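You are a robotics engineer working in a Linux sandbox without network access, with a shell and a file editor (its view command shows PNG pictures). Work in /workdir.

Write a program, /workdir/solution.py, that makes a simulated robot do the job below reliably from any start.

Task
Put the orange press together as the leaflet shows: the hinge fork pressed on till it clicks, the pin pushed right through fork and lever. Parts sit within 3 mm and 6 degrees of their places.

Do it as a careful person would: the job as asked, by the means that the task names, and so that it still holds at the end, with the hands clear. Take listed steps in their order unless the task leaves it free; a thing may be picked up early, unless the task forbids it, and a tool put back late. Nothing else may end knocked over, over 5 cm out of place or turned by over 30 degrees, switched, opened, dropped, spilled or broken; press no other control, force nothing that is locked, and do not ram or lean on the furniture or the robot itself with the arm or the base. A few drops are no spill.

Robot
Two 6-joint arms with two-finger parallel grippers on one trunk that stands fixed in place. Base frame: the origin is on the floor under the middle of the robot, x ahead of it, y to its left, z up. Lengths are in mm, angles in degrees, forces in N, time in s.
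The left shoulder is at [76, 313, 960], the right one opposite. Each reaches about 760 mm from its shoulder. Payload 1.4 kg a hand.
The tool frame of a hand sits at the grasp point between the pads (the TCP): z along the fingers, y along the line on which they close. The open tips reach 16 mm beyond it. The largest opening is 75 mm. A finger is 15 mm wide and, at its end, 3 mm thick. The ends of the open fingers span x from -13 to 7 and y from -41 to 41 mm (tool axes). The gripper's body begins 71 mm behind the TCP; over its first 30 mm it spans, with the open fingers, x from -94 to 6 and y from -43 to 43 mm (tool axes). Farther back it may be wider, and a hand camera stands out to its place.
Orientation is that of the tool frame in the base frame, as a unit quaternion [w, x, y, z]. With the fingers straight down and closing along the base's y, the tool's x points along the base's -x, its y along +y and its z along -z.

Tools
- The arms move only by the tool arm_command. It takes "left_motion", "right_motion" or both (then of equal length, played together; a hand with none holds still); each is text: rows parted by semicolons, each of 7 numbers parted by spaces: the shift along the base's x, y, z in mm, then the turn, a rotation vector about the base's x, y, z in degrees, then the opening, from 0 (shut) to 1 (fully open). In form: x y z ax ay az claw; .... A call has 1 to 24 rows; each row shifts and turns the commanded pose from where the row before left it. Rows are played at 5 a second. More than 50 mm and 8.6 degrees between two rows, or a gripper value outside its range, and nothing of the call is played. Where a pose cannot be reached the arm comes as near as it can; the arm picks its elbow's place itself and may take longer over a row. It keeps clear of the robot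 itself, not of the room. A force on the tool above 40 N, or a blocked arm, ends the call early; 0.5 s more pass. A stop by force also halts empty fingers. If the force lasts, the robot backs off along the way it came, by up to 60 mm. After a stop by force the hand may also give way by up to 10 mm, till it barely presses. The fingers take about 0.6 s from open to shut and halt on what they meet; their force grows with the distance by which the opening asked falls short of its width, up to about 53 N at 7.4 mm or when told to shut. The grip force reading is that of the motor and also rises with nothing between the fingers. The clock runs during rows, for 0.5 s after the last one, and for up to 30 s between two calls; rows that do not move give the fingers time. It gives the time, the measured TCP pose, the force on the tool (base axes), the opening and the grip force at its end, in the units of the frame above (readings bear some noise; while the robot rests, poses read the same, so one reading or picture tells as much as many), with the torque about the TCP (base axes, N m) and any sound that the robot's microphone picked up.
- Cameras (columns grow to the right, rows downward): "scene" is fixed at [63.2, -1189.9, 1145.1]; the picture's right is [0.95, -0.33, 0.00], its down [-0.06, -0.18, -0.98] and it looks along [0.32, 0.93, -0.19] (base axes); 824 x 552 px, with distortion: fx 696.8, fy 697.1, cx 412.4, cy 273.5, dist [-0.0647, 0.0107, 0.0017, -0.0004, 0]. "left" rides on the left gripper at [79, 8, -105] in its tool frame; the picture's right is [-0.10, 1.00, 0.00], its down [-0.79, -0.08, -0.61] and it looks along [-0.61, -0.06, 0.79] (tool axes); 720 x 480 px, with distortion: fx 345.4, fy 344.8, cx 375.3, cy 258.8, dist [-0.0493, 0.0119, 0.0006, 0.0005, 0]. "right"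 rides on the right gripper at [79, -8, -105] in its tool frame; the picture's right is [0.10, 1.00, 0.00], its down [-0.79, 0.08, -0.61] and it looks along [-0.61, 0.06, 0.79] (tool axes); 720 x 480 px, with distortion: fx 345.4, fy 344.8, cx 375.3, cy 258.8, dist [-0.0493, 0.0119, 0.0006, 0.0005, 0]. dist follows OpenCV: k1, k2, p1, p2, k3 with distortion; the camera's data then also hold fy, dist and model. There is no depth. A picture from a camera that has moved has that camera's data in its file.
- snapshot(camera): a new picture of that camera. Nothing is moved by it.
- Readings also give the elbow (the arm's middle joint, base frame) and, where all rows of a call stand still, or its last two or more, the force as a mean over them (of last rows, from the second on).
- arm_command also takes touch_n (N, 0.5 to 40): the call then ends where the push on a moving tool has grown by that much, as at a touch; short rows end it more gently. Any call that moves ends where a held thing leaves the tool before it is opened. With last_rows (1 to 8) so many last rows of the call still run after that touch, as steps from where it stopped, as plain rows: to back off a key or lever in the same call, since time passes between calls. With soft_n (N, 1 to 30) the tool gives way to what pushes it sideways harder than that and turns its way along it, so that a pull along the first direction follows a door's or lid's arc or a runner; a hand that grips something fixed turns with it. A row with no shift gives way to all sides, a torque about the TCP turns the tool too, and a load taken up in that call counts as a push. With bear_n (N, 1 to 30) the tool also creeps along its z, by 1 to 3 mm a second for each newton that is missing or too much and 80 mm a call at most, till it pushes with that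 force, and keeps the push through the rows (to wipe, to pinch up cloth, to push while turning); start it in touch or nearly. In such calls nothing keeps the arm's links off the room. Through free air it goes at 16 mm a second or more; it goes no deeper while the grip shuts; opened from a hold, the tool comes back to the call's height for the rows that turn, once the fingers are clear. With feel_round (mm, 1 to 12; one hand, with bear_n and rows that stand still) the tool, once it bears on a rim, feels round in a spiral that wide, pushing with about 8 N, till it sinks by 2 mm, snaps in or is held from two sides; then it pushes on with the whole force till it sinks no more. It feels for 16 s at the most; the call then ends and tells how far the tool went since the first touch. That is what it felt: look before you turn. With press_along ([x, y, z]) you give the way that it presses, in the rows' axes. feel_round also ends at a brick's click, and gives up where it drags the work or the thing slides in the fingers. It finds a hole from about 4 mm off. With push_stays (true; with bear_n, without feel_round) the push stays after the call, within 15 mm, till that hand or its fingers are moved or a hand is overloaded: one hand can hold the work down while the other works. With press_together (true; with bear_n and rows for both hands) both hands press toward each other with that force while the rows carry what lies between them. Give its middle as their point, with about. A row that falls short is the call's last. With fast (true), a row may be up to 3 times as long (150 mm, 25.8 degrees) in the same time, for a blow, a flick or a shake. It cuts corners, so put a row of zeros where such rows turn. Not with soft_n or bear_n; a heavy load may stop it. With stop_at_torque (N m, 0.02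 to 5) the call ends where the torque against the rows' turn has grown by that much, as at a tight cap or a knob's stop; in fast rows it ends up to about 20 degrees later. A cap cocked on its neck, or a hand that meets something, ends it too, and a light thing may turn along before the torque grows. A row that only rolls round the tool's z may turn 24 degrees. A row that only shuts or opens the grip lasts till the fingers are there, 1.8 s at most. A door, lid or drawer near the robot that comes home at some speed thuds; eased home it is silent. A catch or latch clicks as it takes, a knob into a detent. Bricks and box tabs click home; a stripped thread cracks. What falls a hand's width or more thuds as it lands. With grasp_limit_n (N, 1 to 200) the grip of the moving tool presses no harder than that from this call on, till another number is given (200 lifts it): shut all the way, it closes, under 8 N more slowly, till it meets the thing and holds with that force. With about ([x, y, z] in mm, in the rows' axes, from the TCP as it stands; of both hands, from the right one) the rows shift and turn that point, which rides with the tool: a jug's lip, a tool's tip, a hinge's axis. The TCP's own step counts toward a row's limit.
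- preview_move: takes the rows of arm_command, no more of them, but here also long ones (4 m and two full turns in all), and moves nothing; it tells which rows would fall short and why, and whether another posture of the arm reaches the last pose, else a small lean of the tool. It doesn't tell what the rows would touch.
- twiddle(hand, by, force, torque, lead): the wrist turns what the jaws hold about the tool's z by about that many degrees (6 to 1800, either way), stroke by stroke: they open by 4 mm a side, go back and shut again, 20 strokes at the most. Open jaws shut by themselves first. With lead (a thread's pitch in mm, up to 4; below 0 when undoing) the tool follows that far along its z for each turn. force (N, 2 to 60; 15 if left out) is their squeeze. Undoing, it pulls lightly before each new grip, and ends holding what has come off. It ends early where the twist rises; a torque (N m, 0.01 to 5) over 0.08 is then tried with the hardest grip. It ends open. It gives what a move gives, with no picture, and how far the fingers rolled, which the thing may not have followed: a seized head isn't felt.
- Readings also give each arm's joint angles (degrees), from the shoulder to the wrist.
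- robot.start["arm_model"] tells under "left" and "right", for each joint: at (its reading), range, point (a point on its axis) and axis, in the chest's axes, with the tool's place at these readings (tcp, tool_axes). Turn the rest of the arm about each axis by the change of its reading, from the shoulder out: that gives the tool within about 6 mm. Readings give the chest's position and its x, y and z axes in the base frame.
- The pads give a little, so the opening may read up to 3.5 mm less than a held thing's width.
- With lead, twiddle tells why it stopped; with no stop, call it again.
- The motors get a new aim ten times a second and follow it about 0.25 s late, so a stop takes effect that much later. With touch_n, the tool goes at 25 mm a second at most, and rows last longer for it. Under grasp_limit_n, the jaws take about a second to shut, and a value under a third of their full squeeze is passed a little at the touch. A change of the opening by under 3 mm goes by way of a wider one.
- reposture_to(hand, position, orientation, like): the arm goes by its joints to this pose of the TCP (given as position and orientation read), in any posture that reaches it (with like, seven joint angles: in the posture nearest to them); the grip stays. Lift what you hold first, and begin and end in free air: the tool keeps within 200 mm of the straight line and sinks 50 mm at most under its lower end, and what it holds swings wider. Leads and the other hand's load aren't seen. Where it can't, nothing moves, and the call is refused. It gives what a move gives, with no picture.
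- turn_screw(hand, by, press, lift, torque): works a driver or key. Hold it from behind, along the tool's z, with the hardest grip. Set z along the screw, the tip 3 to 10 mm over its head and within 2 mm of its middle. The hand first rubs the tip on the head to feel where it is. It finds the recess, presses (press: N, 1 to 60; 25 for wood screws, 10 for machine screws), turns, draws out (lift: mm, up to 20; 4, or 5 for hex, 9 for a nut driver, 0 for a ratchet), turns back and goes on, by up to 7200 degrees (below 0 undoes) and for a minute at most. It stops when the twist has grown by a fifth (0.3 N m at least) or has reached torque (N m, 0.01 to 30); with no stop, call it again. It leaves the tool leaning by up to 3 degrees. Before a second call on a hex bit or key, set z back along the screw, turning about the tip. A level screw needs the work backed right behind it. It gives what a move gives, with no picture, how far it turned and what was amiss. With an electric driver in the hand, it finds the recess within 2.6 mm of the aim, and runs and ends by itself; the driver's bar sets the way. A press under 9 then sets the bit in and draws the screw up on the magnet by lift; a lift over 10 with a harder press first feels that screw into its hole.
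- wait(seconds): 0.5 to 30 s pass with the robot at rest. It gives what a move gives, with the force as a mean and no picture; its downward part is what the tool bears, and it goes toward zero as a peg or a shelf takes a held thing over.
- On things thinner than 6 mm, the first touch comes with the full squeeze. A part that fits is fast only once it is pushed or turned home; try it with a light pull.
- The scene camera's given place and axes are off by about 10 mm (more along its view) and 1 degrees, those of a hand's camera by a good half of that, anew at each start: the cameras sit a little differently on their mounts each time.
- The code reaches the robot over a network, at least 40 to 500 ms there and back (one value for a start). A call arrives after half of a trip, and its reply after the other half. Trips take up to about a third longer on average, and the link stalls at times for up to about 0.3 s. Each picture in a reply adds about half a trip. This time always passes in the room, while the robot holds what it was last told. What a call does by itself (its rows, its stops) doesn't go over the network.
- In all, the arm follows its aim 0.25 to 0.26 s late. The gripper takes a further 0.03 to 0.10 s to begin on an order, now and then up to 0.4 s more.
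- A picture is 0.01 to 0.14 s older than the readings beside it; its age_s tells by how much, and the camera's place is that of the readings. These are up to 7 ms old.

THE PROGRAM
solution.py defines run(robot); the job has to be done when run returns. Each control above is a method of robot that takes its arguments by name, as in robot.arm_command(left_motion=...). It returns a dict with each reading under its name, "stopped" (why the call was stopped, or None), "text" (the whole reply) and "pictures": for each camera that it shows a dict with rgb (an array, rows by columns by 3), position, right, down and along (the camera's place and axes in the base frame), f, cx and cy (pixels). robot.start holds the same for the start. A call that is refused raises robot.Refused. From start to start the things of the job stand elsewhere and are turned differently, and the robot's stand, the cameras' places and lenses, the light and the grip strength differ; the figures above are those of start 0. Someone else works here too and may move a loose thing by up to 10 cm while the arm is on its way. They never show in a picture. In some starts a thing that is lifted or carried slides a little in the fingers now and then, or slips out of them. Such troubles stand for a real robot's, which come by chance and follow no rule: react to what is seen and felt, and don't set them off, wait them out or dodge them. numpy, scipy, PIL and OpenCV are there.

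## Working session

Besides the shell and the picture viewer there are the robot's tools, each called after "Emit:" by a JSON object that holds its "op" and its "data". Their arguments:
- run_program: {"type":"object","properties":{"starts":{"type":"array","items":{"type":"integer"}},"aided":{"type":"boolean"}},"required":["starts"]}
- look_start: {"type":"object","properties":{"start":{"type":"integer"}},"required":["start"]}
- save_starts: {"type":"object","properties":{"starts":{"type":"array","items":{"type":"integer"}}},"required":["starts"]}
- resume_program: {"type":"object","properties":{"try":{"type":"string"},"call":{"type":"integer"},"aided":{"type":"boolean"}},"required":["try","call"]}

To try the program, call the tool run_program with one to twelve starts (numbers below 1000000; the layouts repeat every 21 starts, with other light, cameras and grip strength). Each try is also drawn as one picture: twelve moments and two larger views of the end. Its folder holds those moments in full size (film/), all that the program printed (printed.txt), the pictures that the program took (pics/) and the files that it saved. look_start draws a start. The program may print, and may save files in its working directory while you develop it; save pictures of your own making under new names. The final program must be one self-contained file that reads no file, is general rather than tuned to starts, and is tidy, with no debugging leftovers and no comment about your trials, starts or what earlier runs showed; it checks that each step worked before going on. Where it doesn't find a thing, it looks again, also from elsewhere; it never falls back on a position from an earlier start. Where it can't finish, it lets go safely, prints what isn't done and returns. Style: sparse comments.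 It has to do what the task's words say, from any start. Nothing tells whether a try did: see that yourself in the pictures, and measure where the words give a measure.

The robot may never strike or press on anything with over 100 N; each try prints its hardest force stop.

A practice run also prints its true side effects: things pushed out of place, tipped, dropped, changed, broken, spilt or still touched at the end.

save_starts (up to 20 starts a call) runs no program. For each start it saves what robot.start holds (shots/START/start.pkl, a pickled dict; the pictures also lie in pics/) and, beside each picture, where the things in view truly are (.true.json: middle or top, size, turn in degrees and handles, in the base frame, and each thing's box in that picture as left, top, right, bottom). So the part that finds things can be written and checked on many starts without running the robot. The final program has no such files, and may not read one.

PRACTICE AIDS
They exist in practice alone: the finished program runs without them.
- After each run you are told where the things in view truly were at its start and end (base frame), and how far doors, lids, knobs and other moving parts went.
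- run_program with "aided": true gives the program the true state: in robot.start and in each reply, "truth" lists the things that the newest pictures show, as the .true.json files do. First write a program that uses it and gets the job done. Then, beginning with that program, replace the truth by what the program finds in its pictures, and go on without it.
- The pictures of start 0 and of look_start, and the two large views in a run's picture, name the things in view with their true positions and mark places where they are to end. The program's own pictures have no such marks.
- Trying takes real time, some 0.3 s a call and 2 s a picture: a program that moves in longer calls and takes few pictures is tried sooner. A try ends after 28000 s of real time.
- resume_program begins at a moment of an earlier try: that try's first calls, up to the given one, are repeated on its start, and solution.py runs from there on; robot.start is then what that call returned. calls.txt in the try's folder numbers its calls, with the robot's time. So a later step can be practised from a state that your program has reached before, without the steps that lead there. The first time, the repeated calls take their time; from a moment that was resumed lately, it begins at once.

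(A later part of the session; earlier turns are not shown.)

```bash
cd /workdir/dev; cat src/g_find.py src/h_room.py
```

```text
# ---------------------------------------------------------------- finding things on the table

CELL = 5.
GRID = np.stack(np.meshgrid(np.arange(150, 900, CELL), np.arange(-560, 560, CELL), indexing='ij'), -1)


def table_layers(views, images, others, height, margin=2):
    """Images of each view laid out on the table's grid and averaged, and how many views show each cell."""
    total, count = 0, 0
    for view in views:
        C = apply(inv(view.T), np.dstack([GRID, np.full(GRID.shape[:2], TABLE + height)]))
        uv = view.pixel(C)
        shown = ((C[..., 2] > 40) * view.inside(uv) * (1 - share(view.cover(others, margin), uv)))
        total, count = total + np.array([share(image, uv) * shown for image in images(view)]), count + shown
    return total / (count + .01), count


def seeds(part, rest, views, others, centre, radius, count):
    """Places where the views agree on a patch of the part's colour and size with wood round it."""
    def blur(layer, mm):
        return cv2.GaussianBlur(layer * weight, (0, 0), mm / CELL) / (cv2.GaussianBlur(weight, (0, 0), mm / CELL) + .15)

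    height = apply(rest, part.anchor)[2]
    (colour, wood), seen = table_layers(views, lambda v: (v.masks[part.colour - 1], v.wood), others, height)
    weight = seen / (seen + .25 * len(views) ** .5)
    score = (blur(colour, part.size / 3.5) - blur(colour, part.size)) * ramp(blur(wood, part.size + 15), .1, .45)
    score *= norm(GRID - centre[:2], axis=2) < radius
    found = []
    while len(found) < count and score.max() > .06:
        found.append(GRID.reshape(-1, 2)[score.argmax()])
        score *= norm(GRID - found[-1], axis=2) > max(part.size * .7, 22)
    return [np.r_[p, TABLE + height] for p in found]


def on_table(T):
    return pose(rot(Z, heading(T)), (*T[:2, 3], TABLE))


def steady(body, slop=1.):
    """Ties a loose body to lying on the table as body.rest has it or, without a rest, to where it is."""
    if body.rest is None:
        return Tie(body, 8 * slop, 8 * slop)
    flat = pose(rot(Z, heading(body.T @ inv(body.rest))) @ body.rest[:3, :3], (*body.T[:2, 3], TABLE + body.rest[2, 3]))
    degrees = slop * (.7 if np.abs(body.rest[2, :3]).max() > .999 or body.shape.radius < 35 else 3)
    middle = shift(body.shape.middle)
    return Tie(body, (25, 25, 1.5 * slop), (degrees, degrees, 25), T=flat @ middle, at=middle)


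def clarity(view, point, radius, others, by_size=True):
    """How large and how freely a ball round the point shows in a view."""
    ball = unit(np.random.default_rng(0).normal(size=(40, 3))) * radius * [.7, .7, .3] + point
    C = apply(inv(view.T), ball)
    free = (C[:, 2] > 40) & view.inside(view.pixel(C)) & (cast(view, view.occluders(others), C / C[:, 2:])[0] > C[:, 2])
    return free.mean() ** 3 * (300 / norm(point - view.T[:3, 3])) ** by_size


def hunt(part, rest, seed, view, others, slop=1.):
    """Fits of the part, lying as rest, near a seed point in one view: (support, body), the best first."""
    def placed(yaw, at):
        return Body(part.shape, pose(rot(Z, yaw), at) @ shift(-apply(rest, part.anchor)) @ rest, rest)

    def trial(yaw, at, reach):
        outline = Outline(view, placed(yaw, at), others, step=4, most=90)
        pixels, score = slide([outline], reach) if len(outline.P) > 10 else (0, 0)
        return score * len(outline.P) ** .3, yaw, view.onto(view.project(at) + pixels, at[2])[0]

    span = 360 / part.turns(rest)
    reach = 16 if slop < 2 and rest is part.rests[0] else 26
    step = span / np.ceil(span / min(900 / part.shape.radius, 15)) if span > 20 else span
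    trials = sorted((trial(yaw, seed, reach) for yaw in np.arange(0, span - 1, step)), key=lambda t: -t[0])
    fits, tried = [], []
    for _, yaw, at in trials:
        if len(fits) < 3 and all(abs((yaw - other + span / 2) % span - span / 2) > 1.5 * step for other in tried):
            tried.append(yaw)
            finer = yaw + step * np.arange(-2, 3) / 4 if span > 20 else [yaw]
            _, yaw, at = max((trial(turn, at, 8) for turn in finer), key=lambda t: t[0])
            body = placed(yaw, at)
            reaches = (12, 8, 6, 4, 3, 2, 2) if slop > 2 else (7, 4, 3, 2, 2)
            fits.append((support(fit([(view, body)], [steady(body, slop)], others, reaches)[0]), body))
    return sorted(fits, key=lambda t: -t[0])


def find(part, views, others, centre=np.zeros(3), radius=2000, rests=None, slop=1., enough=.62):
    """The best fit of a part on the table in these views: its support and its body.
    Unless rests are named, it may lie in any of its ways, or lean on something."""
    best, tried, ways = (0, None), [], rests or part.rests
    places = [seeds(part, rest, views, others, centre, radius, 5 if len(ways) == 1 else 3) for rest in ways]
    for rank in range(5):
        for rest, seed in [(rest, found[rank]) for rest, found in zip(ways, places) if rank < len(found)]:
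            clear = np.array([clarity(v, seed, part.shape.radius, others) for v in views])
            ranked = [views[k] for k in np.argsort(-clear)[:3] if clear[k] > .25 * clear.max()]
            fits = hunt(part, rest, seed, ranked[0], others, slop)[:2] if ranked else []
            if len(ranked) > 1:
                fits = [(joint_fit(body, ranked, others) if score > .25 else score, body) for score, body in fits]
                tried += [(score, body.T, ranked) for score, body in fits if score > .2 and rests is None]
            if fits:
                # Of rival fits, one must not win by having its weak side hidden.
                shown = [sum(len(Outline(v, body, others).P) for v in ranked) for _, body in fits]
                best = max(best, fits[np.argmax([f[0] * n ** .7 for f, n in zip(fits, shown)])], key=lambda t: t[0])
        if best[0] > enough:
            return best
    for _, T, ranked in sorted(tried, key=lambda t: -t[0])[:5]:
        body = roam(Body(part.shape, T, None), ranked, others, 14, 14, (1, .7, .5, .5, .35, .25, .15))
        best = max(best, (joint_fit(body, ranked, others) - .08, body), key=lambda t: t[0])
    return best


def joint_fit(body, views, others):
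    """Fits a body on the table to several views, whose cameras may give a little. Returns the support."""
    poses = [v.T for v in views]
    ties = [steady(body)] + [Tie(v, 2, .5) for v in views]
    outlines, _ = fit([(v, body) for v in views], ties, others, (7, 4, 3, 2, 2))
    score = support(outlines)
    for v, T in zip(views, poses):
        v.T = T
    return score


# ---------------------------------------------------------------- the room

# Hand poses high over the bench: x, distance to the arm's side, heading, lean.
LOOKOUTS = ((340, 170, -25, 20), (350, 60, -40, 25), (340, 200, -10, 10), (330, 220, 10, 25), (330, 50, -60, 10))


class Stuck(Exception):
    pass


class Room:
    """What is known of the bench, and how the arms move over it."""

    def __init__(self, robot):
        self.arms, self.kit = [Arm(robot, side) for side in ('left', 'right')], make_kit()
        self.base, self.leaflet, self.parts = None, None, {}
        self.floor, self.clutter, self.margin = TABLE + 150, np.array([[2000., 0, 0]]), np.zeros(GRID.shape[:2])
        self.rng = np.random.default_rng(0)

    def other(self, arm):
        return self.arms[arm is self.arms[0]]

    def bodies(self, *but):
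        return [b for b in (self.base, self.leaflet, *self.parts.values()) if b is not None and b not in but]

    def obstacles(self, *but):
        points = [self.clutter] + [apply(b.T, b.shape.cloud(4 + 6 * (b is self.leaflet))) for b in self.bodies(*but)]
        if self.base is not None and self.leaflet is None:
            points += [apply(self.base.T @ shift(x, 100, 0), leaflet_shape().cloud(15)) for x in (-200, 80)]
        return np.vstack(points)

    def space(self, arm):
        points = np.r_[self.obstacles(arm.load), self.other(arm).skin(self.other(arm).q)]
        if arm.load is None:
            return Space(arm, points, floor=self.floor)
        return Space(arm, points, apply(arm.hold, arm.load.shape.cloud(8)), self.floor)

    def move(self, arm, q, rest=2, shoo=True):
        """Takes the arm to a posture by a clear way, sending the other arm aside if need be. False if there is none."""
        arm.bias = np.eye(4)
        way, other = self.space(arm).path(arm.q, q, max(arm.width, arm.opening)), self.other(arm)
        stopped = 'out of reach'
        if way is not None:
            arm.parked = False
            stopped = arm.play(np.r_[way[1:-1:2], [q]], rest)
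            if not stopped and rest and apart(arm.tool, arm.aimed)[0] > 20:
                log('move fell short', arm.side, apart(arm.tool, arm.aimed))  # dev
                arm.steer(arm.tool)
                return False
        else:  # dev
            log('no way', arm.side, np.degrees(q))  # dev
        if stopped == 'out of reach' and shoo and other.load is None and not other.parked:
            self.park(other, False)
            return self.move(arm, q, rest, False)
        return not stopped

    def park(self, arm, shoo=True):
        if not arm.parked:
            arm.parked = self.move(arm, arm.joints(pose(aim(0, 10), (300, arm.sign * 430, 985)))[0], 0, shoo)

    def look_at(self, arm, target, radius, near, far, merit=lambda q: 0, ignore=(), steep=.7):
        """A view of a place from where it shows freely, or None."""
        q, cameras = viewpoints(arm, target, near, far, seed=self.rng.integers(1 << 30))
        if not len(q):
            return None
        space, others = self.space(arm), self.bodies(*ignore)
        score = merit(q) - .25 * norm(q - arm.q, axis=1) + 1.5 * np.minimum(-cameras[:, 2, 2], steep)
        picks = [k for k in np.argsort(-score)[:60] if space.clearance(q[k:k + 1], arm.width)[0] > 30][:12]
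        score[picks] += [3 * clarity(arm.imagine(cameras[k]), target, radius, others, False) for k in picks]
        for k in sorted(picks, key=lambda k: -score[k])[:3]:
            if self.move(arm, q[k]):
                return arm.look()

    def survey(self):
        views = []
        for arm in self.arms:
            views += self.first_sight(arm)
            for _ in range(10):
                seen = np.array([v.q for v in views if v.arm is arm])
                novelty = lambda q: 1.5 * np.minimum(norm((q[:, None] - seen) * [1, 1, 1, 1, 1, .6], axis=2).min(1), 1.5)
                view = self.look_at(arm, apply(self.base.T, (-50, 0, 50)), 110, 270, 400, novelty, [self.base])
                if view is not None:
                    views.append(view)
                    self.sight_base(view, 50 if len(arm.sightings) < 3 else 24)
                if len(arm.sightings) > 5:
                    break
            for x, y in ((620, 270), (340, 230)):
                views.append(self.look_at(arm, np.array([x, arm.sign * y, TABLE]), 130, 300, 400))
            self.park(arm)
        views = [v for v in views if v is not None]
        for view in views:
            view.T = view.arm.tools(view.q)[0] @ view.arm.mount
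        mark('survey', (self, views))  # dev
        self.find_leaflet(views)
        self.find_parts(views)
        self.map_table(views)
        self.floor = TABLE

    def first_sight(self, arm):
        """Places the camera on the hand, and looks round until it has seen the base."""
        views = []
        for x, y, yaw, tilt in LOOKOUTS:
            if not self.move(arm, arm.joints(pose(aim(arm.sign * yaw, tilt), (x, arm.sign * y, 980)))[0]):
                continue
            views.append(arm.look())
            if len(views) == 1:
                arm.grip(0, 4)
                arm.find_mount(views + [arm.look()])
                arm.grip(75, 4)
            score, body = find(BASE, views[-1:], [], slop=5)
            if score > .6:
                if self.base is None:
                    self.base = Body(BASE.shape, on_table(body.T))
                views[-1].T = self.base.T @ inv(body.T) @ views[-1].T
                self.floor = TABLE + 85
                self.sight_base(views[-1], 8)
                return views
        if self.base is None or not views:
            raise Stuck('the base of the press was not found')
        return views

    def sight_base(self, view, reach):
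        """Calibrates the arms by a view in which both the plate and the column can be matched."""
        outlines, _ = register(view, [self.base], reach, spins=(-3, 0, 3) if reach > 30 else (0,))
        start, plate = view.T, shift(apply(self.base.T, BASE.anchor))
        for orbit in np.radians(level(np.r_[circle(2.5, 4), circle(5, 8), [[0, 0]]], 0)):
            column = outlines[0].P[:, 2] > 60
            if support(outlines, 150) > .68 and column.sum() > 20 and outlines[0].support(column) > .55:
                view.arm.sightings.append(sighting(view, outlines, self.base))
                return calibrate(self.arms, self.base)
            view.T = plate @ pose(rotv(orbit)) @ inv(plate) @ start
            outlines, _ = register(view, [self.base], 8)

    def find_leaflet(self, views):
        """The leaflet stands somewhere behind the base."""
        offsets = np.stack(np.meshgrid(np.arange(-180, 181, 5.), np.arange(-50, 61, 4.), 0), -1).reshape(-1, 3)
        offsets, best = offsets @ self.base.T[:3, :3].T, []
        for yaw in np.arange(-8, 9, 2):
            body = Body(leaflet_shape(), self.base.T @ pose(rot(Z, yaw), (-62, 125, 0)), rims_only=True)
            score = sum(o.rate(o.view.project(apply(body.T, o.P) + offsets[:, None]))
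                        for o in (Outline(v, body, [self.base], step=15, most=50, margin=-100) for v in views) if len(o.P))
            best.append((np.max(score), shifted(body.T, offsets[np.argmax(score)])))
        body.T = max(best, key=lambda b: b[0])[1]
        if joint_fit(body, views, [self.base]) > .4:
            self.leaflet = body

    def find_parts(self, views):
        for name in ('lever', 'ring', 'funnel', 'strainer', 'sleeve', 'fork', 'pin'):
            score, body = find(self.kit[name], views, self.bodies(), rests=self.kit[name].rests[:1])
            log('found', name, '%.2f' % score, body and apply(body.T, body.shape.middle))  # dev
            if score > .5:
                self.parts[name] = body

    def map_table(self, views):
        """Notes how much bare wood there is round each place, and the things that are no part of the job."""
        images = lambda v: (v.wood, np.minimum(v.light, v.masks[ORANGE - 1]))
        (wood, clay), _ = table_layers(views, images, self.bodies(), 0, 5)
        prints = [apply(b.T, b.shape.cloud(8))[:, :2] for b in self.parts.values()]
        under = cKDTree(np.vstack(prints or [[0, 0]])).query(GRID)[0] < 25
        self.margin = cv2.distanceTransform(((wood > .5) | under).astype(np.uint8), cv2.DIST_L2, 3) * CELL
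        clay = cv2.morphologyEx(((clay > .6) & ~under).astype(np.uint8), cv2.MORPH_OPEN, np.ones((2, 2))) > 0
        self.clutter = np.vstack([self.clutter] + [level(GRID[clay], TABLE + z) for z in (12, 30)])
```

```bash
cd /workdir/dev; cat src/i_parts.py
```

```text
# ---------------------------------------------------------------- loose parts

CARRIERS = {'funnel': 'ring', 'strainer': 'funnel', 'lever': 'fork', 'pin': 'fork'}


class Bench(Room):
    """Finding, taking and setting down the parts."""

    def __init__(self, robot):
        super().__init__(robot)
        self.seated, self.failures, self.balked, self.last_seen = [], [], [], {}

    def built(self):
        return [self.base] + [self.parts[name] for name in self.seated]

    def missing(self):
        return [name for name in self.kit if name not in self.seated]

    def axis(self, name):
        return self.goal(name)[:3, :3] @ self.kit[name].way

    def goal(self, name):
        """The seat of a part, on what carries it."""
        below = CARRIERS.get(name)
        if below is None:
            return self.base.T @ self.kit[name].seat
        carrier = self.parts[below].T
        if below == 'funnel':
            carrier = pose(self.base.T[:3, :3], carrier[:3, 3] + 55 * (carrier[:3, 2] - Z))
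        return carrier @ inv(self.kit[below].seat) @ self.kit[name].seat

    def offset(self, name):
        """How far a part is short of its seat, how far its mouth has to go to the side (press axes), and its tilt."""
        part, goal, T = self.kit[name], self.goal(name), self.parts[name].T
        T = T @ part.twin(T, goal)
        d = part.mouth - apply(inv(goal) @ T, part.mouth)
        turn = np.degrees(logr(goal[:3, :3].T @ T[:3, :3]))
        return d @ part.way, d - part.way * (d @ part.way), norm(turn - part.spin * (turn @ part.spin))

    def engaged(self, name):
        part, (along, aside, tilt) = self.kit[name], self.offset(name)
        return -4 < along < part.travel - 3.5 and norm(part.tight @ aside) < 3.5 and norm(aside) < 12 and tilt < 9

    def spots(self, name):
        """Poses on bare wood where a part may be set down for a new grasp: upright ones, then all others."""
        part, margin = self.kit[name], self.margin
        taken = cKDTree(self.obstacles(self.parts[name])[:, :2])
        leaning = [resting(part.shape, rot(Z, a) @ [.85, 0, .5]) for a in (0, 90, 180, 270) if name in ('ring', 'strainer')]
        for rests, stride in ((part.rests[:1], 10), (part.rests[1:] + leaning, 20)):
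            places = GRID[::stride, ::stride][margin[::stride, ::stride] > 35]
            places = places[(places[:, 0] > 230) & (places[:, 0] < 620) & (np.abs(places[:, 1]) < 380)]
            places = places[taken.query(places)[0] > 45]
            poses = [pose(rot(Z, yaw), (*p, TABLE)) @ shift(-apply(rest, part.anchor) * [1, 1, 0]) @ rest
                     for p in places for rest in rests for yaw in range(0, 360 // part.turns(rest), 30)]
            cells = [np.rint((apply(T, part.shape.cloud(25))[:, :2] - GRID[0, 0]) / CELL).astype(int) for T in poses]
            yield [T for T, c in zip(poses, cells) if margin[tuple(np.clip(c, 0, np.array(margin.shape) - 1).T)].min() > 10]

    def handicap(self, name, arm):
        """Costs for the grasps that are like ones that have failed."""
        G = np.array([g.entry for g in self.kit[name].grasps])
        failed = [T for who, what, T in self.failures if (who, what) == (arm, name)]
        return sum(2.5 * np.exp(-norm((G - T)[:, :3] / [.6, .6, .6, 25], axis=(1, 2)) ** 2) for T in failed)

    def lose(self, name):
        if name in self.parts:
            self.last_seen[name] = self.parts.pop(name).T

    def balk(self, name, why):
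        """Has a part looked for anew, unless that has not helped several times."""
        self.lose(name)
        self.balked.append(name)
        if self.balked.count(name) > 3:
            raise Stuck(f'the {name} {why}')

    def respot(self, name, view):
        """Refits a loose part in a new view, unless it is hidden, searching round its last place if it is not there."""
        part, body = self.kit[name], self.parts[name]
        others = self.bodies(body) + [Body(arm.fingers, arm.tool) for arm in self.arms if arm.load is body]
        middle, fresh = apply(body.T, body.shape.middle), Body(body.shape, body.T, body.rest)
        if body.rest is None:
            self.align(view)
        outline = Outline(view, fresh, others, step=5, most=120)
        if len(outline.P) < 12:
            return True
        pixels, _ = slide([outline], 8 if body.rest is None else 24)
        fresh.T = shifted(fresh.T, view.T[:3, :2] @ (pixels / view.f * np.median(outline.place()[0][:, 2])))
        outlines, _ = fit([(view, fresh)], [steady(fresh, .3 if body.rest is None else 1.3)], others, (9, 6, 4, 3, 2, 2))
        score = support(outlines, min(len(outline.P), 40))
        log('respot', name, '%.2f' % score, gap(body.T, fresh.T) * DEG); shot('respot', outlines)  # dev
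        if score < .6:
            searched = find(part, [view], others, middle, 160)
            score, fresh = searched if searched[0] > score + .08 * (score > .5) else (score, fresh)
            log('  search', '%.2f' % score, gap(body.T, fresh.T) * DEG)  # dev
        if score > .5:
            twin = part.twin(fresh.T, body.T)
            body.T, body.rest = fresh.T @ twin, None if fresh.rest is None else fresh.rest @ twin
            return True
        self.lose(name)

    def align(self, view):
        """Corrects an arm by its view of the press, if that shows enough of it, or finds that the press has moved."""
        def registered():
            view.T = start
            return support(register(view, built, 20, others, mm=2.5, degrees=.7)[0]) > .5

        others, built, start = self.bodies(), self.built(), view.T
        points, poses = sum(len(Outline(view, b, others).P) for b in built), [b.T for b in built]
        if points > 60 and registered():
            return view.arm.trust(view)
        view.T = start
        score, base = find(BASE, [view], self.bodies(*built), self.base.T[:3, 3], 250) if points > 150 else (0, None)
        if score > .5 and (apart(base.T, self.base.T)[0] > 8 or apart(base.T, self.base.T)[1] > 4):
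            for body in built:
                body.T = on_table(base.T) @ inv(poses[0]) @ body.T
            log('PRESS MOVED?', score, gap(poses[0], self.base.T) * DEG)  # dev
            if registered():
                return view.arm.trust(view)
            for body, T in zip(built, poses):
                body.T, view.T = T, start

    def seek_on_press(self, name):
        """Looks for a part where it was last seen and on the way to its seat."""
        part, best = self.kit[name], (.55, None)
        middle = apply(self.goal(name), part.shape.middle)
        views = [self.look_at(arm, middle, 60, 200, 330, ignore=self.built()) for arm in self.arms]
        views, others = [v for v in views if v is not None], self.bodies()
        for view in views:
            self.align(view)
        bodies = [Body(part.shape, shifted(self.goal(name), -self.axis(name) * d), None) for d in np.arange(0, part.travel, 4)]
        ratings = [sum(slide([Outline(v, b, others, step=5, most=120)], 4)[1] for v in views) for b in bodies]
        trials = [bodies[k] for k in {0, *np.argsort(ratings)[-3:]}] + [Body(part.shape, self.last_seen[name], None)]
        starts = [self.goal(name), shifted(self.goal(name), 10 * Z), self.last_seen[name]] * 2
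        roamed = (roam(Body(part.shape, T, None), views, others, 7, 4, seed=k) for k, T in enumerate(starts) if best[0] < .7)
        for body in chain(trials, roamed) if views else ():
            outlines, _ = fit([(v, body) for v in views], [steady(body, .5)], others, (8, 5, 3, 2, 2))
            best = max(best, (support(outlines), body), key=lambda t: t[0])
            log('on press', name, '%.2f' % support(outlines), gap(self.goal(name), body.T) * DEG); shot('press', outlines)  # dev
        return best[1], views

    def seek(self, name):
        """Looks for a part from above, near its last place first and then all over the bench."""
        part, body, views = self.kit[name], None, []
        places = [(x, y, TABLE) for x in (380, 600) for y in (-250, 0, 250)]
        self.floor = TABLE + 85
        if name in self.last_seen:
            middle = np.r_[apply(self.last_seen[name], part.shape.middle)[:2], TABLE]
            if norm(middle - apply(self.base.T, (-40, 0, 0))) < 110:
                body, views = self.seek_on_press(name)
            places = [middle] * 3 + sorted(places, key=lambda p: norm(p - middle))
        for place in np.array(places if body is None else []):
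            known = np.array([v.T[:3, 3] for v in views[-2:]] + [np.zeros(3)])
            for arm in sorted(self.arms, key=lambda a: -a.sign * place[1]):
                fresh = lambda q: np.minimum(norm((arm.tools(q) @ arm.mount)[:, None, :3, 3] - known, axis=2).min(1), 150) / 100
                view = self.look_at(arm, place, 110, 260, 380, fresh)
                if view is not None:
                    views = views[-2:] + [view]
                    break
            score, body = find(part, views, self.bodies(), place, 330) if views else (0, None)
            log('seek', name, '%.2f' % score, body and (apply(body.T, body.shape.middle), body.T[2, :3]))  # dev
            mark('seek_' + name, (self, views, place))  # dev
            if score > (.75 if len(views) == 1 else .55) - .03 * self.balked.count(name):
                break
            body = None
        self.floor = TABLE
        if body is None:
            return self.balk(name, 'was not found')
        self.parts[name] = body

    def take(self, name, leg):
        """Grips a part. False if it was not where the plan had it, or was missed."""
        arm, grasp, body = leg.arm, leg.grasp, self.parts[name]
        above = backed(leg.origin @ grasp.entry, leg.way_in, 55)
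        arm.opening = grasp.open
        if not self.move(arm, arm.joints(above)[0]):
            self.failures.append((arm, name, grasp.entry))
            return False
        free = True
        for looks in range(4):
            found = self.respot(name, arm.look())
            wanted = body.T @ grasp.entry
            if not found or apart(leg.origin @ grasp.entry, wanted)[0] > 18 or apart(leg.origin, body.T)[1] > 10:
                self.failures += [(arm, name, grasp.entry)] * (looks > 0 or not found)
                arm.steer(above)
                return False
            miss = gap(np.eye(4), inv(wanted) @ arm.tool)
            log('take miss', miss * DEG)  # dev
            if looks == 3 or not free or norm(miss / [2.5, 1.5, 2, .05, .08, .05]) < 1.2:
                break
            if norm(miss[:3]) > 25:
                arm.steer(backed(wanted, leg.way_in, 30), rest=0)
            free = arm.settle(wanted)
        hold = inv(arm.tool) @ body.T
        arm.grip(0, 4)
        log('gripped', arm.width, arm.reply[arm.side + '_grip_force'])  # dev
        if abs(arm.width + 1 - grasp.width) > 4.5 or arm.width < .5:
            arm.grip(grasp.open, 3)
            arm.steer(above)
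            self.failures.append((arm, name, grasp.entry))
            self.lose(name)
            return False
        slip = gap(np.eye(4), hold @ grasp.entry) * [1, 0, 1, 0, 1, 0]
        arm.load, arm.hold, arm.pinch = body, nudge(np.eye(4), slip) @ inv(grasp.T), arm.width
        arm.weight = self.kit[name].weight
        return True

    def feel(self, arm):
        """Finds how a part sits in the hand. False if that cannot be seen."""
        view, body, others, best = arm.look(), arm.load, self.built(), (.4, None)
        if len(Outline(view, body, others).P) < 15:
            return True
        for turns in ([0], np.arange(-60, 61, 5)):
            trials = []
            for turn in turns:
                body.T = arm.tool @ pose(rot(Y, turn), 6 * Z) @ shift(-6 * Z) @ arm.hold
                pixels, rating = slide([Outline(view, body, others, step=5, most=120)], 10 if len(turns) == 1 else 30)
                depth = apply(inv(view.T), arm.tool[:3, 3])[2]
                trials.append((rating, shifted(body.T, view.T[:3, :2] @ (pixels / view.f * depth))))
            for _, body.T in sorted(trials, key=lambda t: -t[0])[:3]:
                outlines, _ = fit([(view, body)], [self.in_hand(view, 1 if len(turns) == 1 else 4)], others, (9, 6, 4, 3, 2, 2))
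                best = max(best, (support(outlines), body.T), key=lambda t: t[0])
                log('feel %.2f' % support(outlines), gap(np.eye(4), inv(arm.tool) @ body.T @ inv(arm.hold)) * DEG); shot('feel', outlines)  # dev
            if best[0] > .6:
                break
        if best[1] is not None:
            arm.hold = inv(arm.tool) @ best[1]
        body.T = arm.tool @ arm.hold
        if best[0] < .6:
            arm.play([])
        return best[1] is not None

    def in_hand(self, view, slop=1.):
        arm, mm, degrees = view.arm, np.array([2.5 * slop, .7, 2.5 * slop]), np.array([2, 5 * slop, 2])
        return Tie(arm.load, mm, degrees, view, np.eye(4), inv(arm.hold), inv(arm.mount))

    def carry(self, arm, T):
        """Takes the held part to the pose T. False if there is no way or its hold is unclear."""
        return any(self.move(arm, arm.joints(T @ inv(arm.hold))[0]) for _ in range(2)) and self.feel(arm)

    def let_go(self, arm, width, way):
        """Eases the arm, opens the fingers and draws them away."""
        arm.weight = 0
        arm.steer(arm.tool)
        arm.load = None
        arm.grip(width, 3)
        arm.steer(backed(arm.tool, way, 55), 8)

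    def hand_over(self, name, leg):
        """Holds a part out until the other hand has it."""
        giver, body = leg.arm, self.parts[name]
        rest, body.rest = body.rest, None
        if not (self.carry(giver, leg.target) and self.take(name, leg.onward)):
            self.parts[name], body.T, body.rest = body, giver.tool @ giver.hold, rest
            return False
        self.let_go(giver, leg.grasp.open, leg.way_out)
        self.park(giver)
        self.feel(leg.onward.arm)
        return True

    def put_back(self, name, leg):
        arm, T = leg.arm, leg.origin @ leg.grasp.entry
        self.failures.append((arm, name, leg.grasp.entry))
        log('put back')  # dev
        if self.parts[name].rest is not None and self.move(arm, arm.joints(backed(T, leg.way_in, 55))[0]):
            arm.steer(T, 5, touch_n=8)
            self.let_go(arm, leg.grasp.open, leg.way_in)
        else:
            self.put_away(name, arm)
        self.lose(name)

    def put_away(self, name, arm):
        """Lowers a held part, turned as it is, onto the nearest bare wood that the arm can get to."""
        body = self.parts[name]
        points = apply(body.T, body.shape.cloud(12))
        middle, low = points.mean(0), min(points[:, 2].min(), arm.tool[2, 3] - 18)
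        places = GRID[::6, ::6][self.margin[::6, ::6] > 50]
        room = np.minimum(cKDTree(self.obstacles(body)[:, :2]).query(places)[0] - body.shape.radius, 50)
        for p in places[np.argsort(norm(places - middle[:2], axis=1) - 8 * room)]:
            T = shifted(arm.tool, np.r_[p - middle[:2], TABLE - low])
            q = arm.joints(np.array([shifted(T, 45 * Z), T]))
            if arm.slack(q).min() > 0 and self.space(arm).clearance(q[:1], 75)[0] > 15 and self.move(arm, q[0]):
                arm.steer(T, 5, touch_n=8)
                break
        self.let_go(arm, arm.width + 24, 0)

    def set_down(self, name, leg):
        arm, body = leg.arm, self.parts[name]
        if not self.carry(arm, backed(leg.target @ inv(arm.hold), leg.way_out, 40) @ arm.hold):
            return False
        wanted = leg.target @ inv(arm.hold)
        arm.settle(shifted(wanted, 5 * Z), 1.5, 2)
        arm.steer(shifted(wanted, -4 * Z), 2.5)
        log('set down', gap(wanted, arm.tool) * DEG)  # dev
        self.let_go(arm, leg.grasp.open, leg.way_out)
        body.T, body.rest = leg.target, shifted(leg.target, -np.r_[leg.target[:2, 3], TABLE])
        self.respot(name, arm.look())
        return True
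```

```bash
cd /workdir/dev; cat src/j_job.py
```

```text
# ---------------------------------------------------------------- the job

HOVER = 10.


class Unsure(Exception):
    pass


class Job(Bench):
    def __init__(self, robot):
        super().__init__(robot)
        self.pushed = set()

    def post_observer(self, name, leg):
        """Puts the free hand's camera where it sees the joint across the holding hand's line of sight."""
        arm, part, axis, goal = leg.arm, self.kit[name], self.axis(name), self.goal(name)
        eye, focus = self.other(arm), apply(goal, part.mouth) - axis * part.travel
        blind = focus - (arm.tool @ arm.mount)[:3, 3]
        tight = part.tight @ goal[:3, :3].T
        blind = unit(blind @ tight.T @ tight)
        q, cameras = viewpoints(eye, focus - 15 * Z, 170, 330, 2500, self.rng.integers(1 << 30))
        ray = focus - cameras[:, :3, 3]
        score = 2 * norm(cross(unit(ray), blind), axis=1) - 2 * np.abs(unit(ray)[:, 2] + .4)
        score -= norm(ray, axis=1) / 250 + .1 * norm(q - eye.q, axis=1)
        seat = goal @ inv(arm.hold)
        way = [nudge(arm.tool, gap(arm.tool, seat) * t) for t in np.linspace(0, 1, 5)] + [backed(seat, leg.way_out, 55)]
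        swept = [arm.skin(k) for k in arm.joints(np.array(way))]
        space = Space(eye, np.vstack([self.obstacles(), *swept]), floor=TABLE + 40)
        hand = [Body(arm.fingers, arm.tool)]
        picks = [k for k in np.argsort(-score)[:150] if space.clearance(q[k:k + 1], eye.width)[0] > 20][:20]
        for k in sorted(picks, key=lambda k: -score[k] - 2 * clarity(eye.imagine(cameras[k]), focus, 40, hand, False))[:4]:
            if self.move(eye, q[k]):
                return [arm, eye]
        return [arm]

    def measure(self, name, arms, far=False):
        """Fits a part and the press in fresh views; the first arm may hold the part. Returns the part's support."""
        body, built, arm = self.parts[name], self.built(), arms[0]
        views = [a.look() for a in arms]
        poses, hand = [v.T for v in views], Body(arm.fingers, arm.tool)
        others = self.bodies() + [hand]
        for view in views if far else ():
            self.align(view)
        hand.T = views[0].T @ inv(arm.mount)
        if arm.load is body:
            body.T = hand.T @ arm.hold
        ties = [Tie(v, 2, .5, T=T) for v, T in zip(views, poses)] + [Tie(b, .6, .6) for b in built[1:]]
        ties += [self.in_hand(views[0], .6) if arm.load is body else steady(body, .5)]
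        outlines, _ = fit([(v, b) for v in views for b in built + [body]], ties, others, (8, 5, 3, 2, 2))
        for view in views:
            if support([o for o in outlines if o.view is view]) > .4:
                view.arm.trust(view)
        if arm.load is body:
            arm.hold = inv(arm.tool) @ body.T
        log('measure', ' '.join('%.2f/%d' % (o.support(), len(o.P)) for o in outlines), *[gap(T, v.T)[:3] for v, T in zip(views, poses)]); shot('measure', outlines, body)  # dev
        return support([o for o in outlines if o.body is body])

    def track(self, name, arms, far=False):
        """The offset of the held part from its seat, as seen now."""
        if self.measure(name, arms, far) < .5:
            self.feel(arms[0])
            if self.measure(name, arms, True) < .35:
                raise Unsure
        return self.offset(name)

    def short(self, name, arm, distance):
        """The tool pose that holds a part so far short of its seat."""
        return shifted(self.goal(name), -self.axis(name) * distance) @ inv(arm.hold)

    def poise(self, name, arms, aim):
        """Holds the mouth of a part just short of the seat's, off to the side by aim. Returns how far it has to go."""
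        arm, part, R = arms[0], self.kit[name], self.goal(name)[:3, :3]
        weights = (.75 * part.tight.T @ part.tight + .25 * np.eye(3)) @ R.T
        for _ in range(3):
            T = shifted(self.short(name, arm, part.travel + 3), R @ aim)
            arm.settle(T, .55, 14, R @ part.way, apply(arm.hold, part.mouth), weights)
            along, aside, _ = self.track(name, arms)
            log('poised %.1f' % arm.miss, '%.1f' % (along - part.travel), aside, '%.1f' % _)  # dev
            if norm(weights @ R @ (aside + aim)) < .8:
                break
        return along - part.travel

    def push(self, name, arm, T, force, rub=0.):
        """Leans on the work from the tool pose T with a force in the press's axes.
        With rub, the part goes round once and wobbles, so that a chamfer may catch or a jam come loose."""
        part, goal = self.kit[name], self.goal(name)
        R, entrance = goal[:3, :3], goal @ shift(part.mouth - part.way * part.travel)
        loop = rub * circle(1, 12)[np.arange(14 if rub else 1) % 12]
        sides = loop[:, :len(part.tight)] @ part.tight
        turns = np.radians(.6 * cross(part.way, sides) + np.outer(.8 * rub * np.sin(np.arange(len(loop))), part.way))
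        poses = [entrance @ pose(rotv(turn), side) @ inv(entrance) @ T for side, turn in zip(sides, turns)]
        return arm.press(np.array(poses), apply(arm.hold, part.mouth), (force + .6 * sides) @ R.T)

    def enter(self, name, leg, arms):
        """Starts the held part on its way into the seat, trying round the place where it seems to be."""
        arm, part = arms[0], self.kit[name]
        for attempt, sidestep in enumerate((0, 1.1, -1.1, 0, -2.2, 2.2, 0, 1.1, -1.1)):
            if attempt in (3, 6):
                arms[:] = self.post_observer(name, leg)
            # The soft arm skids on what it misses, so it aims where the skid leads across the opening.
            mouth, q = apply(arm.hold, part.mouth), arm.q
            yielded = apply(arm.tools(q + arm.give(q, mouth, self.axis(name)))[0], mouth) - apply(arm.tool, mouth)
            yielded = yielded @ self.goal(name)[:3, :3]
            skid = part.tight.T @ part.tight @ yielded / (yielded @ part.way)
            across = cross(part.way, unit(skid)) if len(part.tight) > 1 else part.tight[0]
            aim = unit(skid) * min(1.6 * norm(skid), 1.3) + sidestep * across - 1.5 * part.stop
            log('skid', skid, aim)  # dev
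            if self.feel_in(name, arms, aim):
                return
        raise Unsure

    def feel_in(self, name, arms, aim):
        arm, part, axis = arms[0], self.kit[name], self.axis(name)
        ahead, poised = self.poise(name, arms, aim), arm.tool
        arm.steer(shifted(arm.aimed, axis * (ahead + 5)), 2)
        log('touch', '%.1f' % (self.offset(name)[0] - part.travel), self.offset(name)[1], arm.force)  # dev
        for rub in (0, .8, 1.5, 2.2, 3):
            self.push(name, arm, shifted(poised, axis * (gap(poised, arm.tool)[:3] @ axis + 1)), 2.2 * part.way, rub)
            along, aside, _ = self.offset(name)
            log('rub', rub, '%.1f' % (along - part.travel), aside, arm.force)  # dev
            if along < part.travel - 5 or norm(part.tight @ aside) > 5:
                break
        along = self.track(name, arms)[0]
        log('entered', rub, '%.1f' % (along - part.travel), self.offset(name)[1], '%.1f' % self.offset(name)[2], arm.force)  # dev
        return along < part.travel - 4

    def slide_in(self, name, arm):
        """Moves an entered part on for as long as it goes freely, keeping it off its side stop."""
        part, before, along = self.kit[name], np.inf, self.offset(name)[0]
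        while 3 < along < before - 4:
            T = self.short(name, arm, max(along - part.stride, -1))
            self.push(name, arm, shifted(T, self.goal(name)[:3, :3] @ part.stop * -1.5), 0 * Z)
            before, along = along, self.offset(name)[0]
            log('slid %.1f' % along, self.offset(name)[1], arm.force)  # dev
        return along

    def push_home(self, name, leg, arms):
        """Pushes a part on, harder and with a rub where it sticks, until it is in its seat; the fork has to click."""
        arm, part, along, before = arms[0], self.kit[name], self.offset(name)[0], np.inf
        for k, share_of_force in enumerate((.2, .35, .5, .65, .8, 1, 1)):
            before = self.slide_in(name, arm) if along < before - 1.5 else along
            force = share_of_force * (part.push if before < 3 else norm(part.push) * part.way)
            rub = min(1 + k / 2, 3) * (before > 3 or k > 1)
            if self.push(name, arm, self.short(name, arm, max(before - 2, -1)), force, rub) == 'out of reach':
                arms[:] = self.post_observer(name, leg)
            along, aside, _ = self.track(name, arms, True)
            log('home', k, rub, '%.1f' % along, aside, '%.1f' % _, arm.force, arm.heard)  # dev
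            if before < 3 and along < 1.4 and aside @ part.stop < .8 and (name != 'fork' or 'snap' in arm.heard):
                break
        if along < (1.5 if name == 'fork' else 3):
            self.pushed.add(name)
        elif along > max(part.travel - 14, 5):
            if name == 'pin':
                self.pushed.discard('lever')
                self.seated.remove('lever')
            raise Unsure

    def fit_on(self, name, leg):
        arm, part, body = leg.arm, self.kit[name], self.parts[name]
        engaged, hover = self.engaged(name), part.travel + HOVER
        arm.hold, arm.heard = arm.hold @ part.twin(body.T if engaged else leg.target, self.goal(name)), ''
        body.T = arm.tool @ arm.hold
        if not engaged and not self.carry(arm, self.short(name, arm, hover) @ arm.hold):
            return False
        arms = self.post_observer(name, leg)
        mark('hover_' + name, (self, leg, arms))  # dev
        try:
            self.track(name, arms, True)
            if not engaged:
                self.enter(name, leg, arms)
            self.push_home(name, leg, arms)
        except Unsure:
            log('UNSURE')  # dev
            arm.steer(shifted(arm.tool, -self.axis(name) * max(hover + 15 - self.offset(name)[0], 10)))
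            return False
        self.let_go(arm, leg.grasp.width + 14, leg.way_out)
        body.rest = None
        if self.measure(name, arms, True) < .4 or not self.in_seat(name):
            self.lose(name)
        return True

    def in_seat(self, name, slack=1.):
        along, aside, tilt = self.offset(name)
        log('seat?', name, '%.1f' % along, aside, '%.1f' % tilt)  # dev
        home = name in self.pushed or name not in ('fork', 'lever')
        return home and max(abs(along) / 2.2, norm(aside) / 2.5, tilt / 4.5) < slack

    def advance(self, name):
        """One carry of a part toward its seat."""
        part, body, goal, engaged = self.kit[name], self.parts[name], self.goal(name), self.engaged(name)
        goals = [goal @ inv(part.twin(body.T, goal))] if engaged else [goal @ S for S in part.alike]
        planner = Planner(self.arms, part, body.T, goals, self.axis(name), self.obstacles(body), self.bodies(body),
                          lambda arm: self.handicap(name, arm))
        leg = planner.first_leg(iter(()) if engaged else self.spots(name))
        if leg is None:
            return self.balk(name, 'cannot be reached')
        log('leg', name, leg.arm.side, 'hops', leg.hops, 'cost %.1f' % leg.cost, 'grasp', leg.grasp.T[:3, 3], leg.grasp.T[:3, 1], leg.grasp.T[:3, 2], leg.way_in, leg.way_out, leg.onward and ('HANDOVER', leg.target[:3, 3], leg.onward.grasp.T[:3, 3], leg.onward.final))  # dev
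        arm = leg.arm
        self.park(self.other(arm))
        if not self.take(name, leg):
            return
        if not engaged:
            arm.steer(backed(arm.aimed, leg.way_in, 45), 8)
        held = engaged or self.feel(arm)
        while held and leg.onward is not None:
            held = self.hand_over(name, leg)
            leg = leg.onward if held else leg
        if not (held and (self.fit_on if leg.final else self.set_down)(name, leg)):
            self.put_back(name, leg)

    def inspect(self):
        """Looks the press over from both sides, and strikes off the parts that are not in their seats."""
        middle, built = apply(self.base.T, (-50, 0, 110)), self.built()
        views = [self.look_at(arm, middle, 100, 230, 330, ignore=built, steep=.4) for arm in self.arms]
        views = [view for view in views if view is not None]
        for view in views:
            self.align(view)
        ties = [Tie(v, 2, .5) for v in views] + [Tie(b, 2, 2) for b in built[1:]]
        outlines, _ = fit([(v, b) for v in views for b in built], ties, self.bodies(), (8, 5, 3, 2, 2))
        shot('inspect', outlines)  # dev
        for name in self.seated[:]:
            own = [o for o in outlines if o.body is self.parts[name]]
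            log('inspect', name, '%.2f' % support(own), sum(len(o.P) for o in own))  # dev
            if CARRIERS.get(name) in self.missing() or sum(len(o.P) for o in own) > 40 and support(own) < .3:
                self.seated.remove(name)
                self.lose(name)
            elif not self.in_seat(name, 1.2):
                self.seated.remove(name)

    def work(self):
        if self.base is None:
            self.survey()
        rounds = dict.fromkeys(self.kit, 0)
        while self.missing():
            name = self.missing()[0]
            mark('plan_' + name, self)  # dev
            rounds[name] += 1
            if rounds[name] > 24:
                raise Stuck(f'the {name} could not be fitted')
            while name not in self.parts:
                self.seek(name)
            if self.in_seat(name):
                self.seated.append(name)
                if name in ('fork', 'lever', 'pin'):
                    self.inspect()
                continue
            try:
                self.advance(name)
            except Dropped:
                log('DROPPED', name, apply(self.parts[name].T, self.parts[name].shape.middle))  # dev
                self.lose(name)

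    def leave(self):
        """Lets go of what is still held, on the press if it is well in and else on the table, and takes the hands away."""
        for arm in self.arms:
            for name in [name for name, body in self.parts.items() if body is arm.load]:
                with suppress(Dropped, arm.robot.Refused):
                    self.let_go(arm, arm.width + 14, 0) if self.engaged(name) else self.put_away(name, arm)
        for arm in self.arms:
            with suppress(Dropped, arm.robot.Refused):
                self.park(arm)


def run(robot):
    job = Job(robot)
    try:
        job.work()
    except Exception as trouble:
        print(f"Not done: {', '.join(job.missing())} ({trouble}).")
    job.leave()
```

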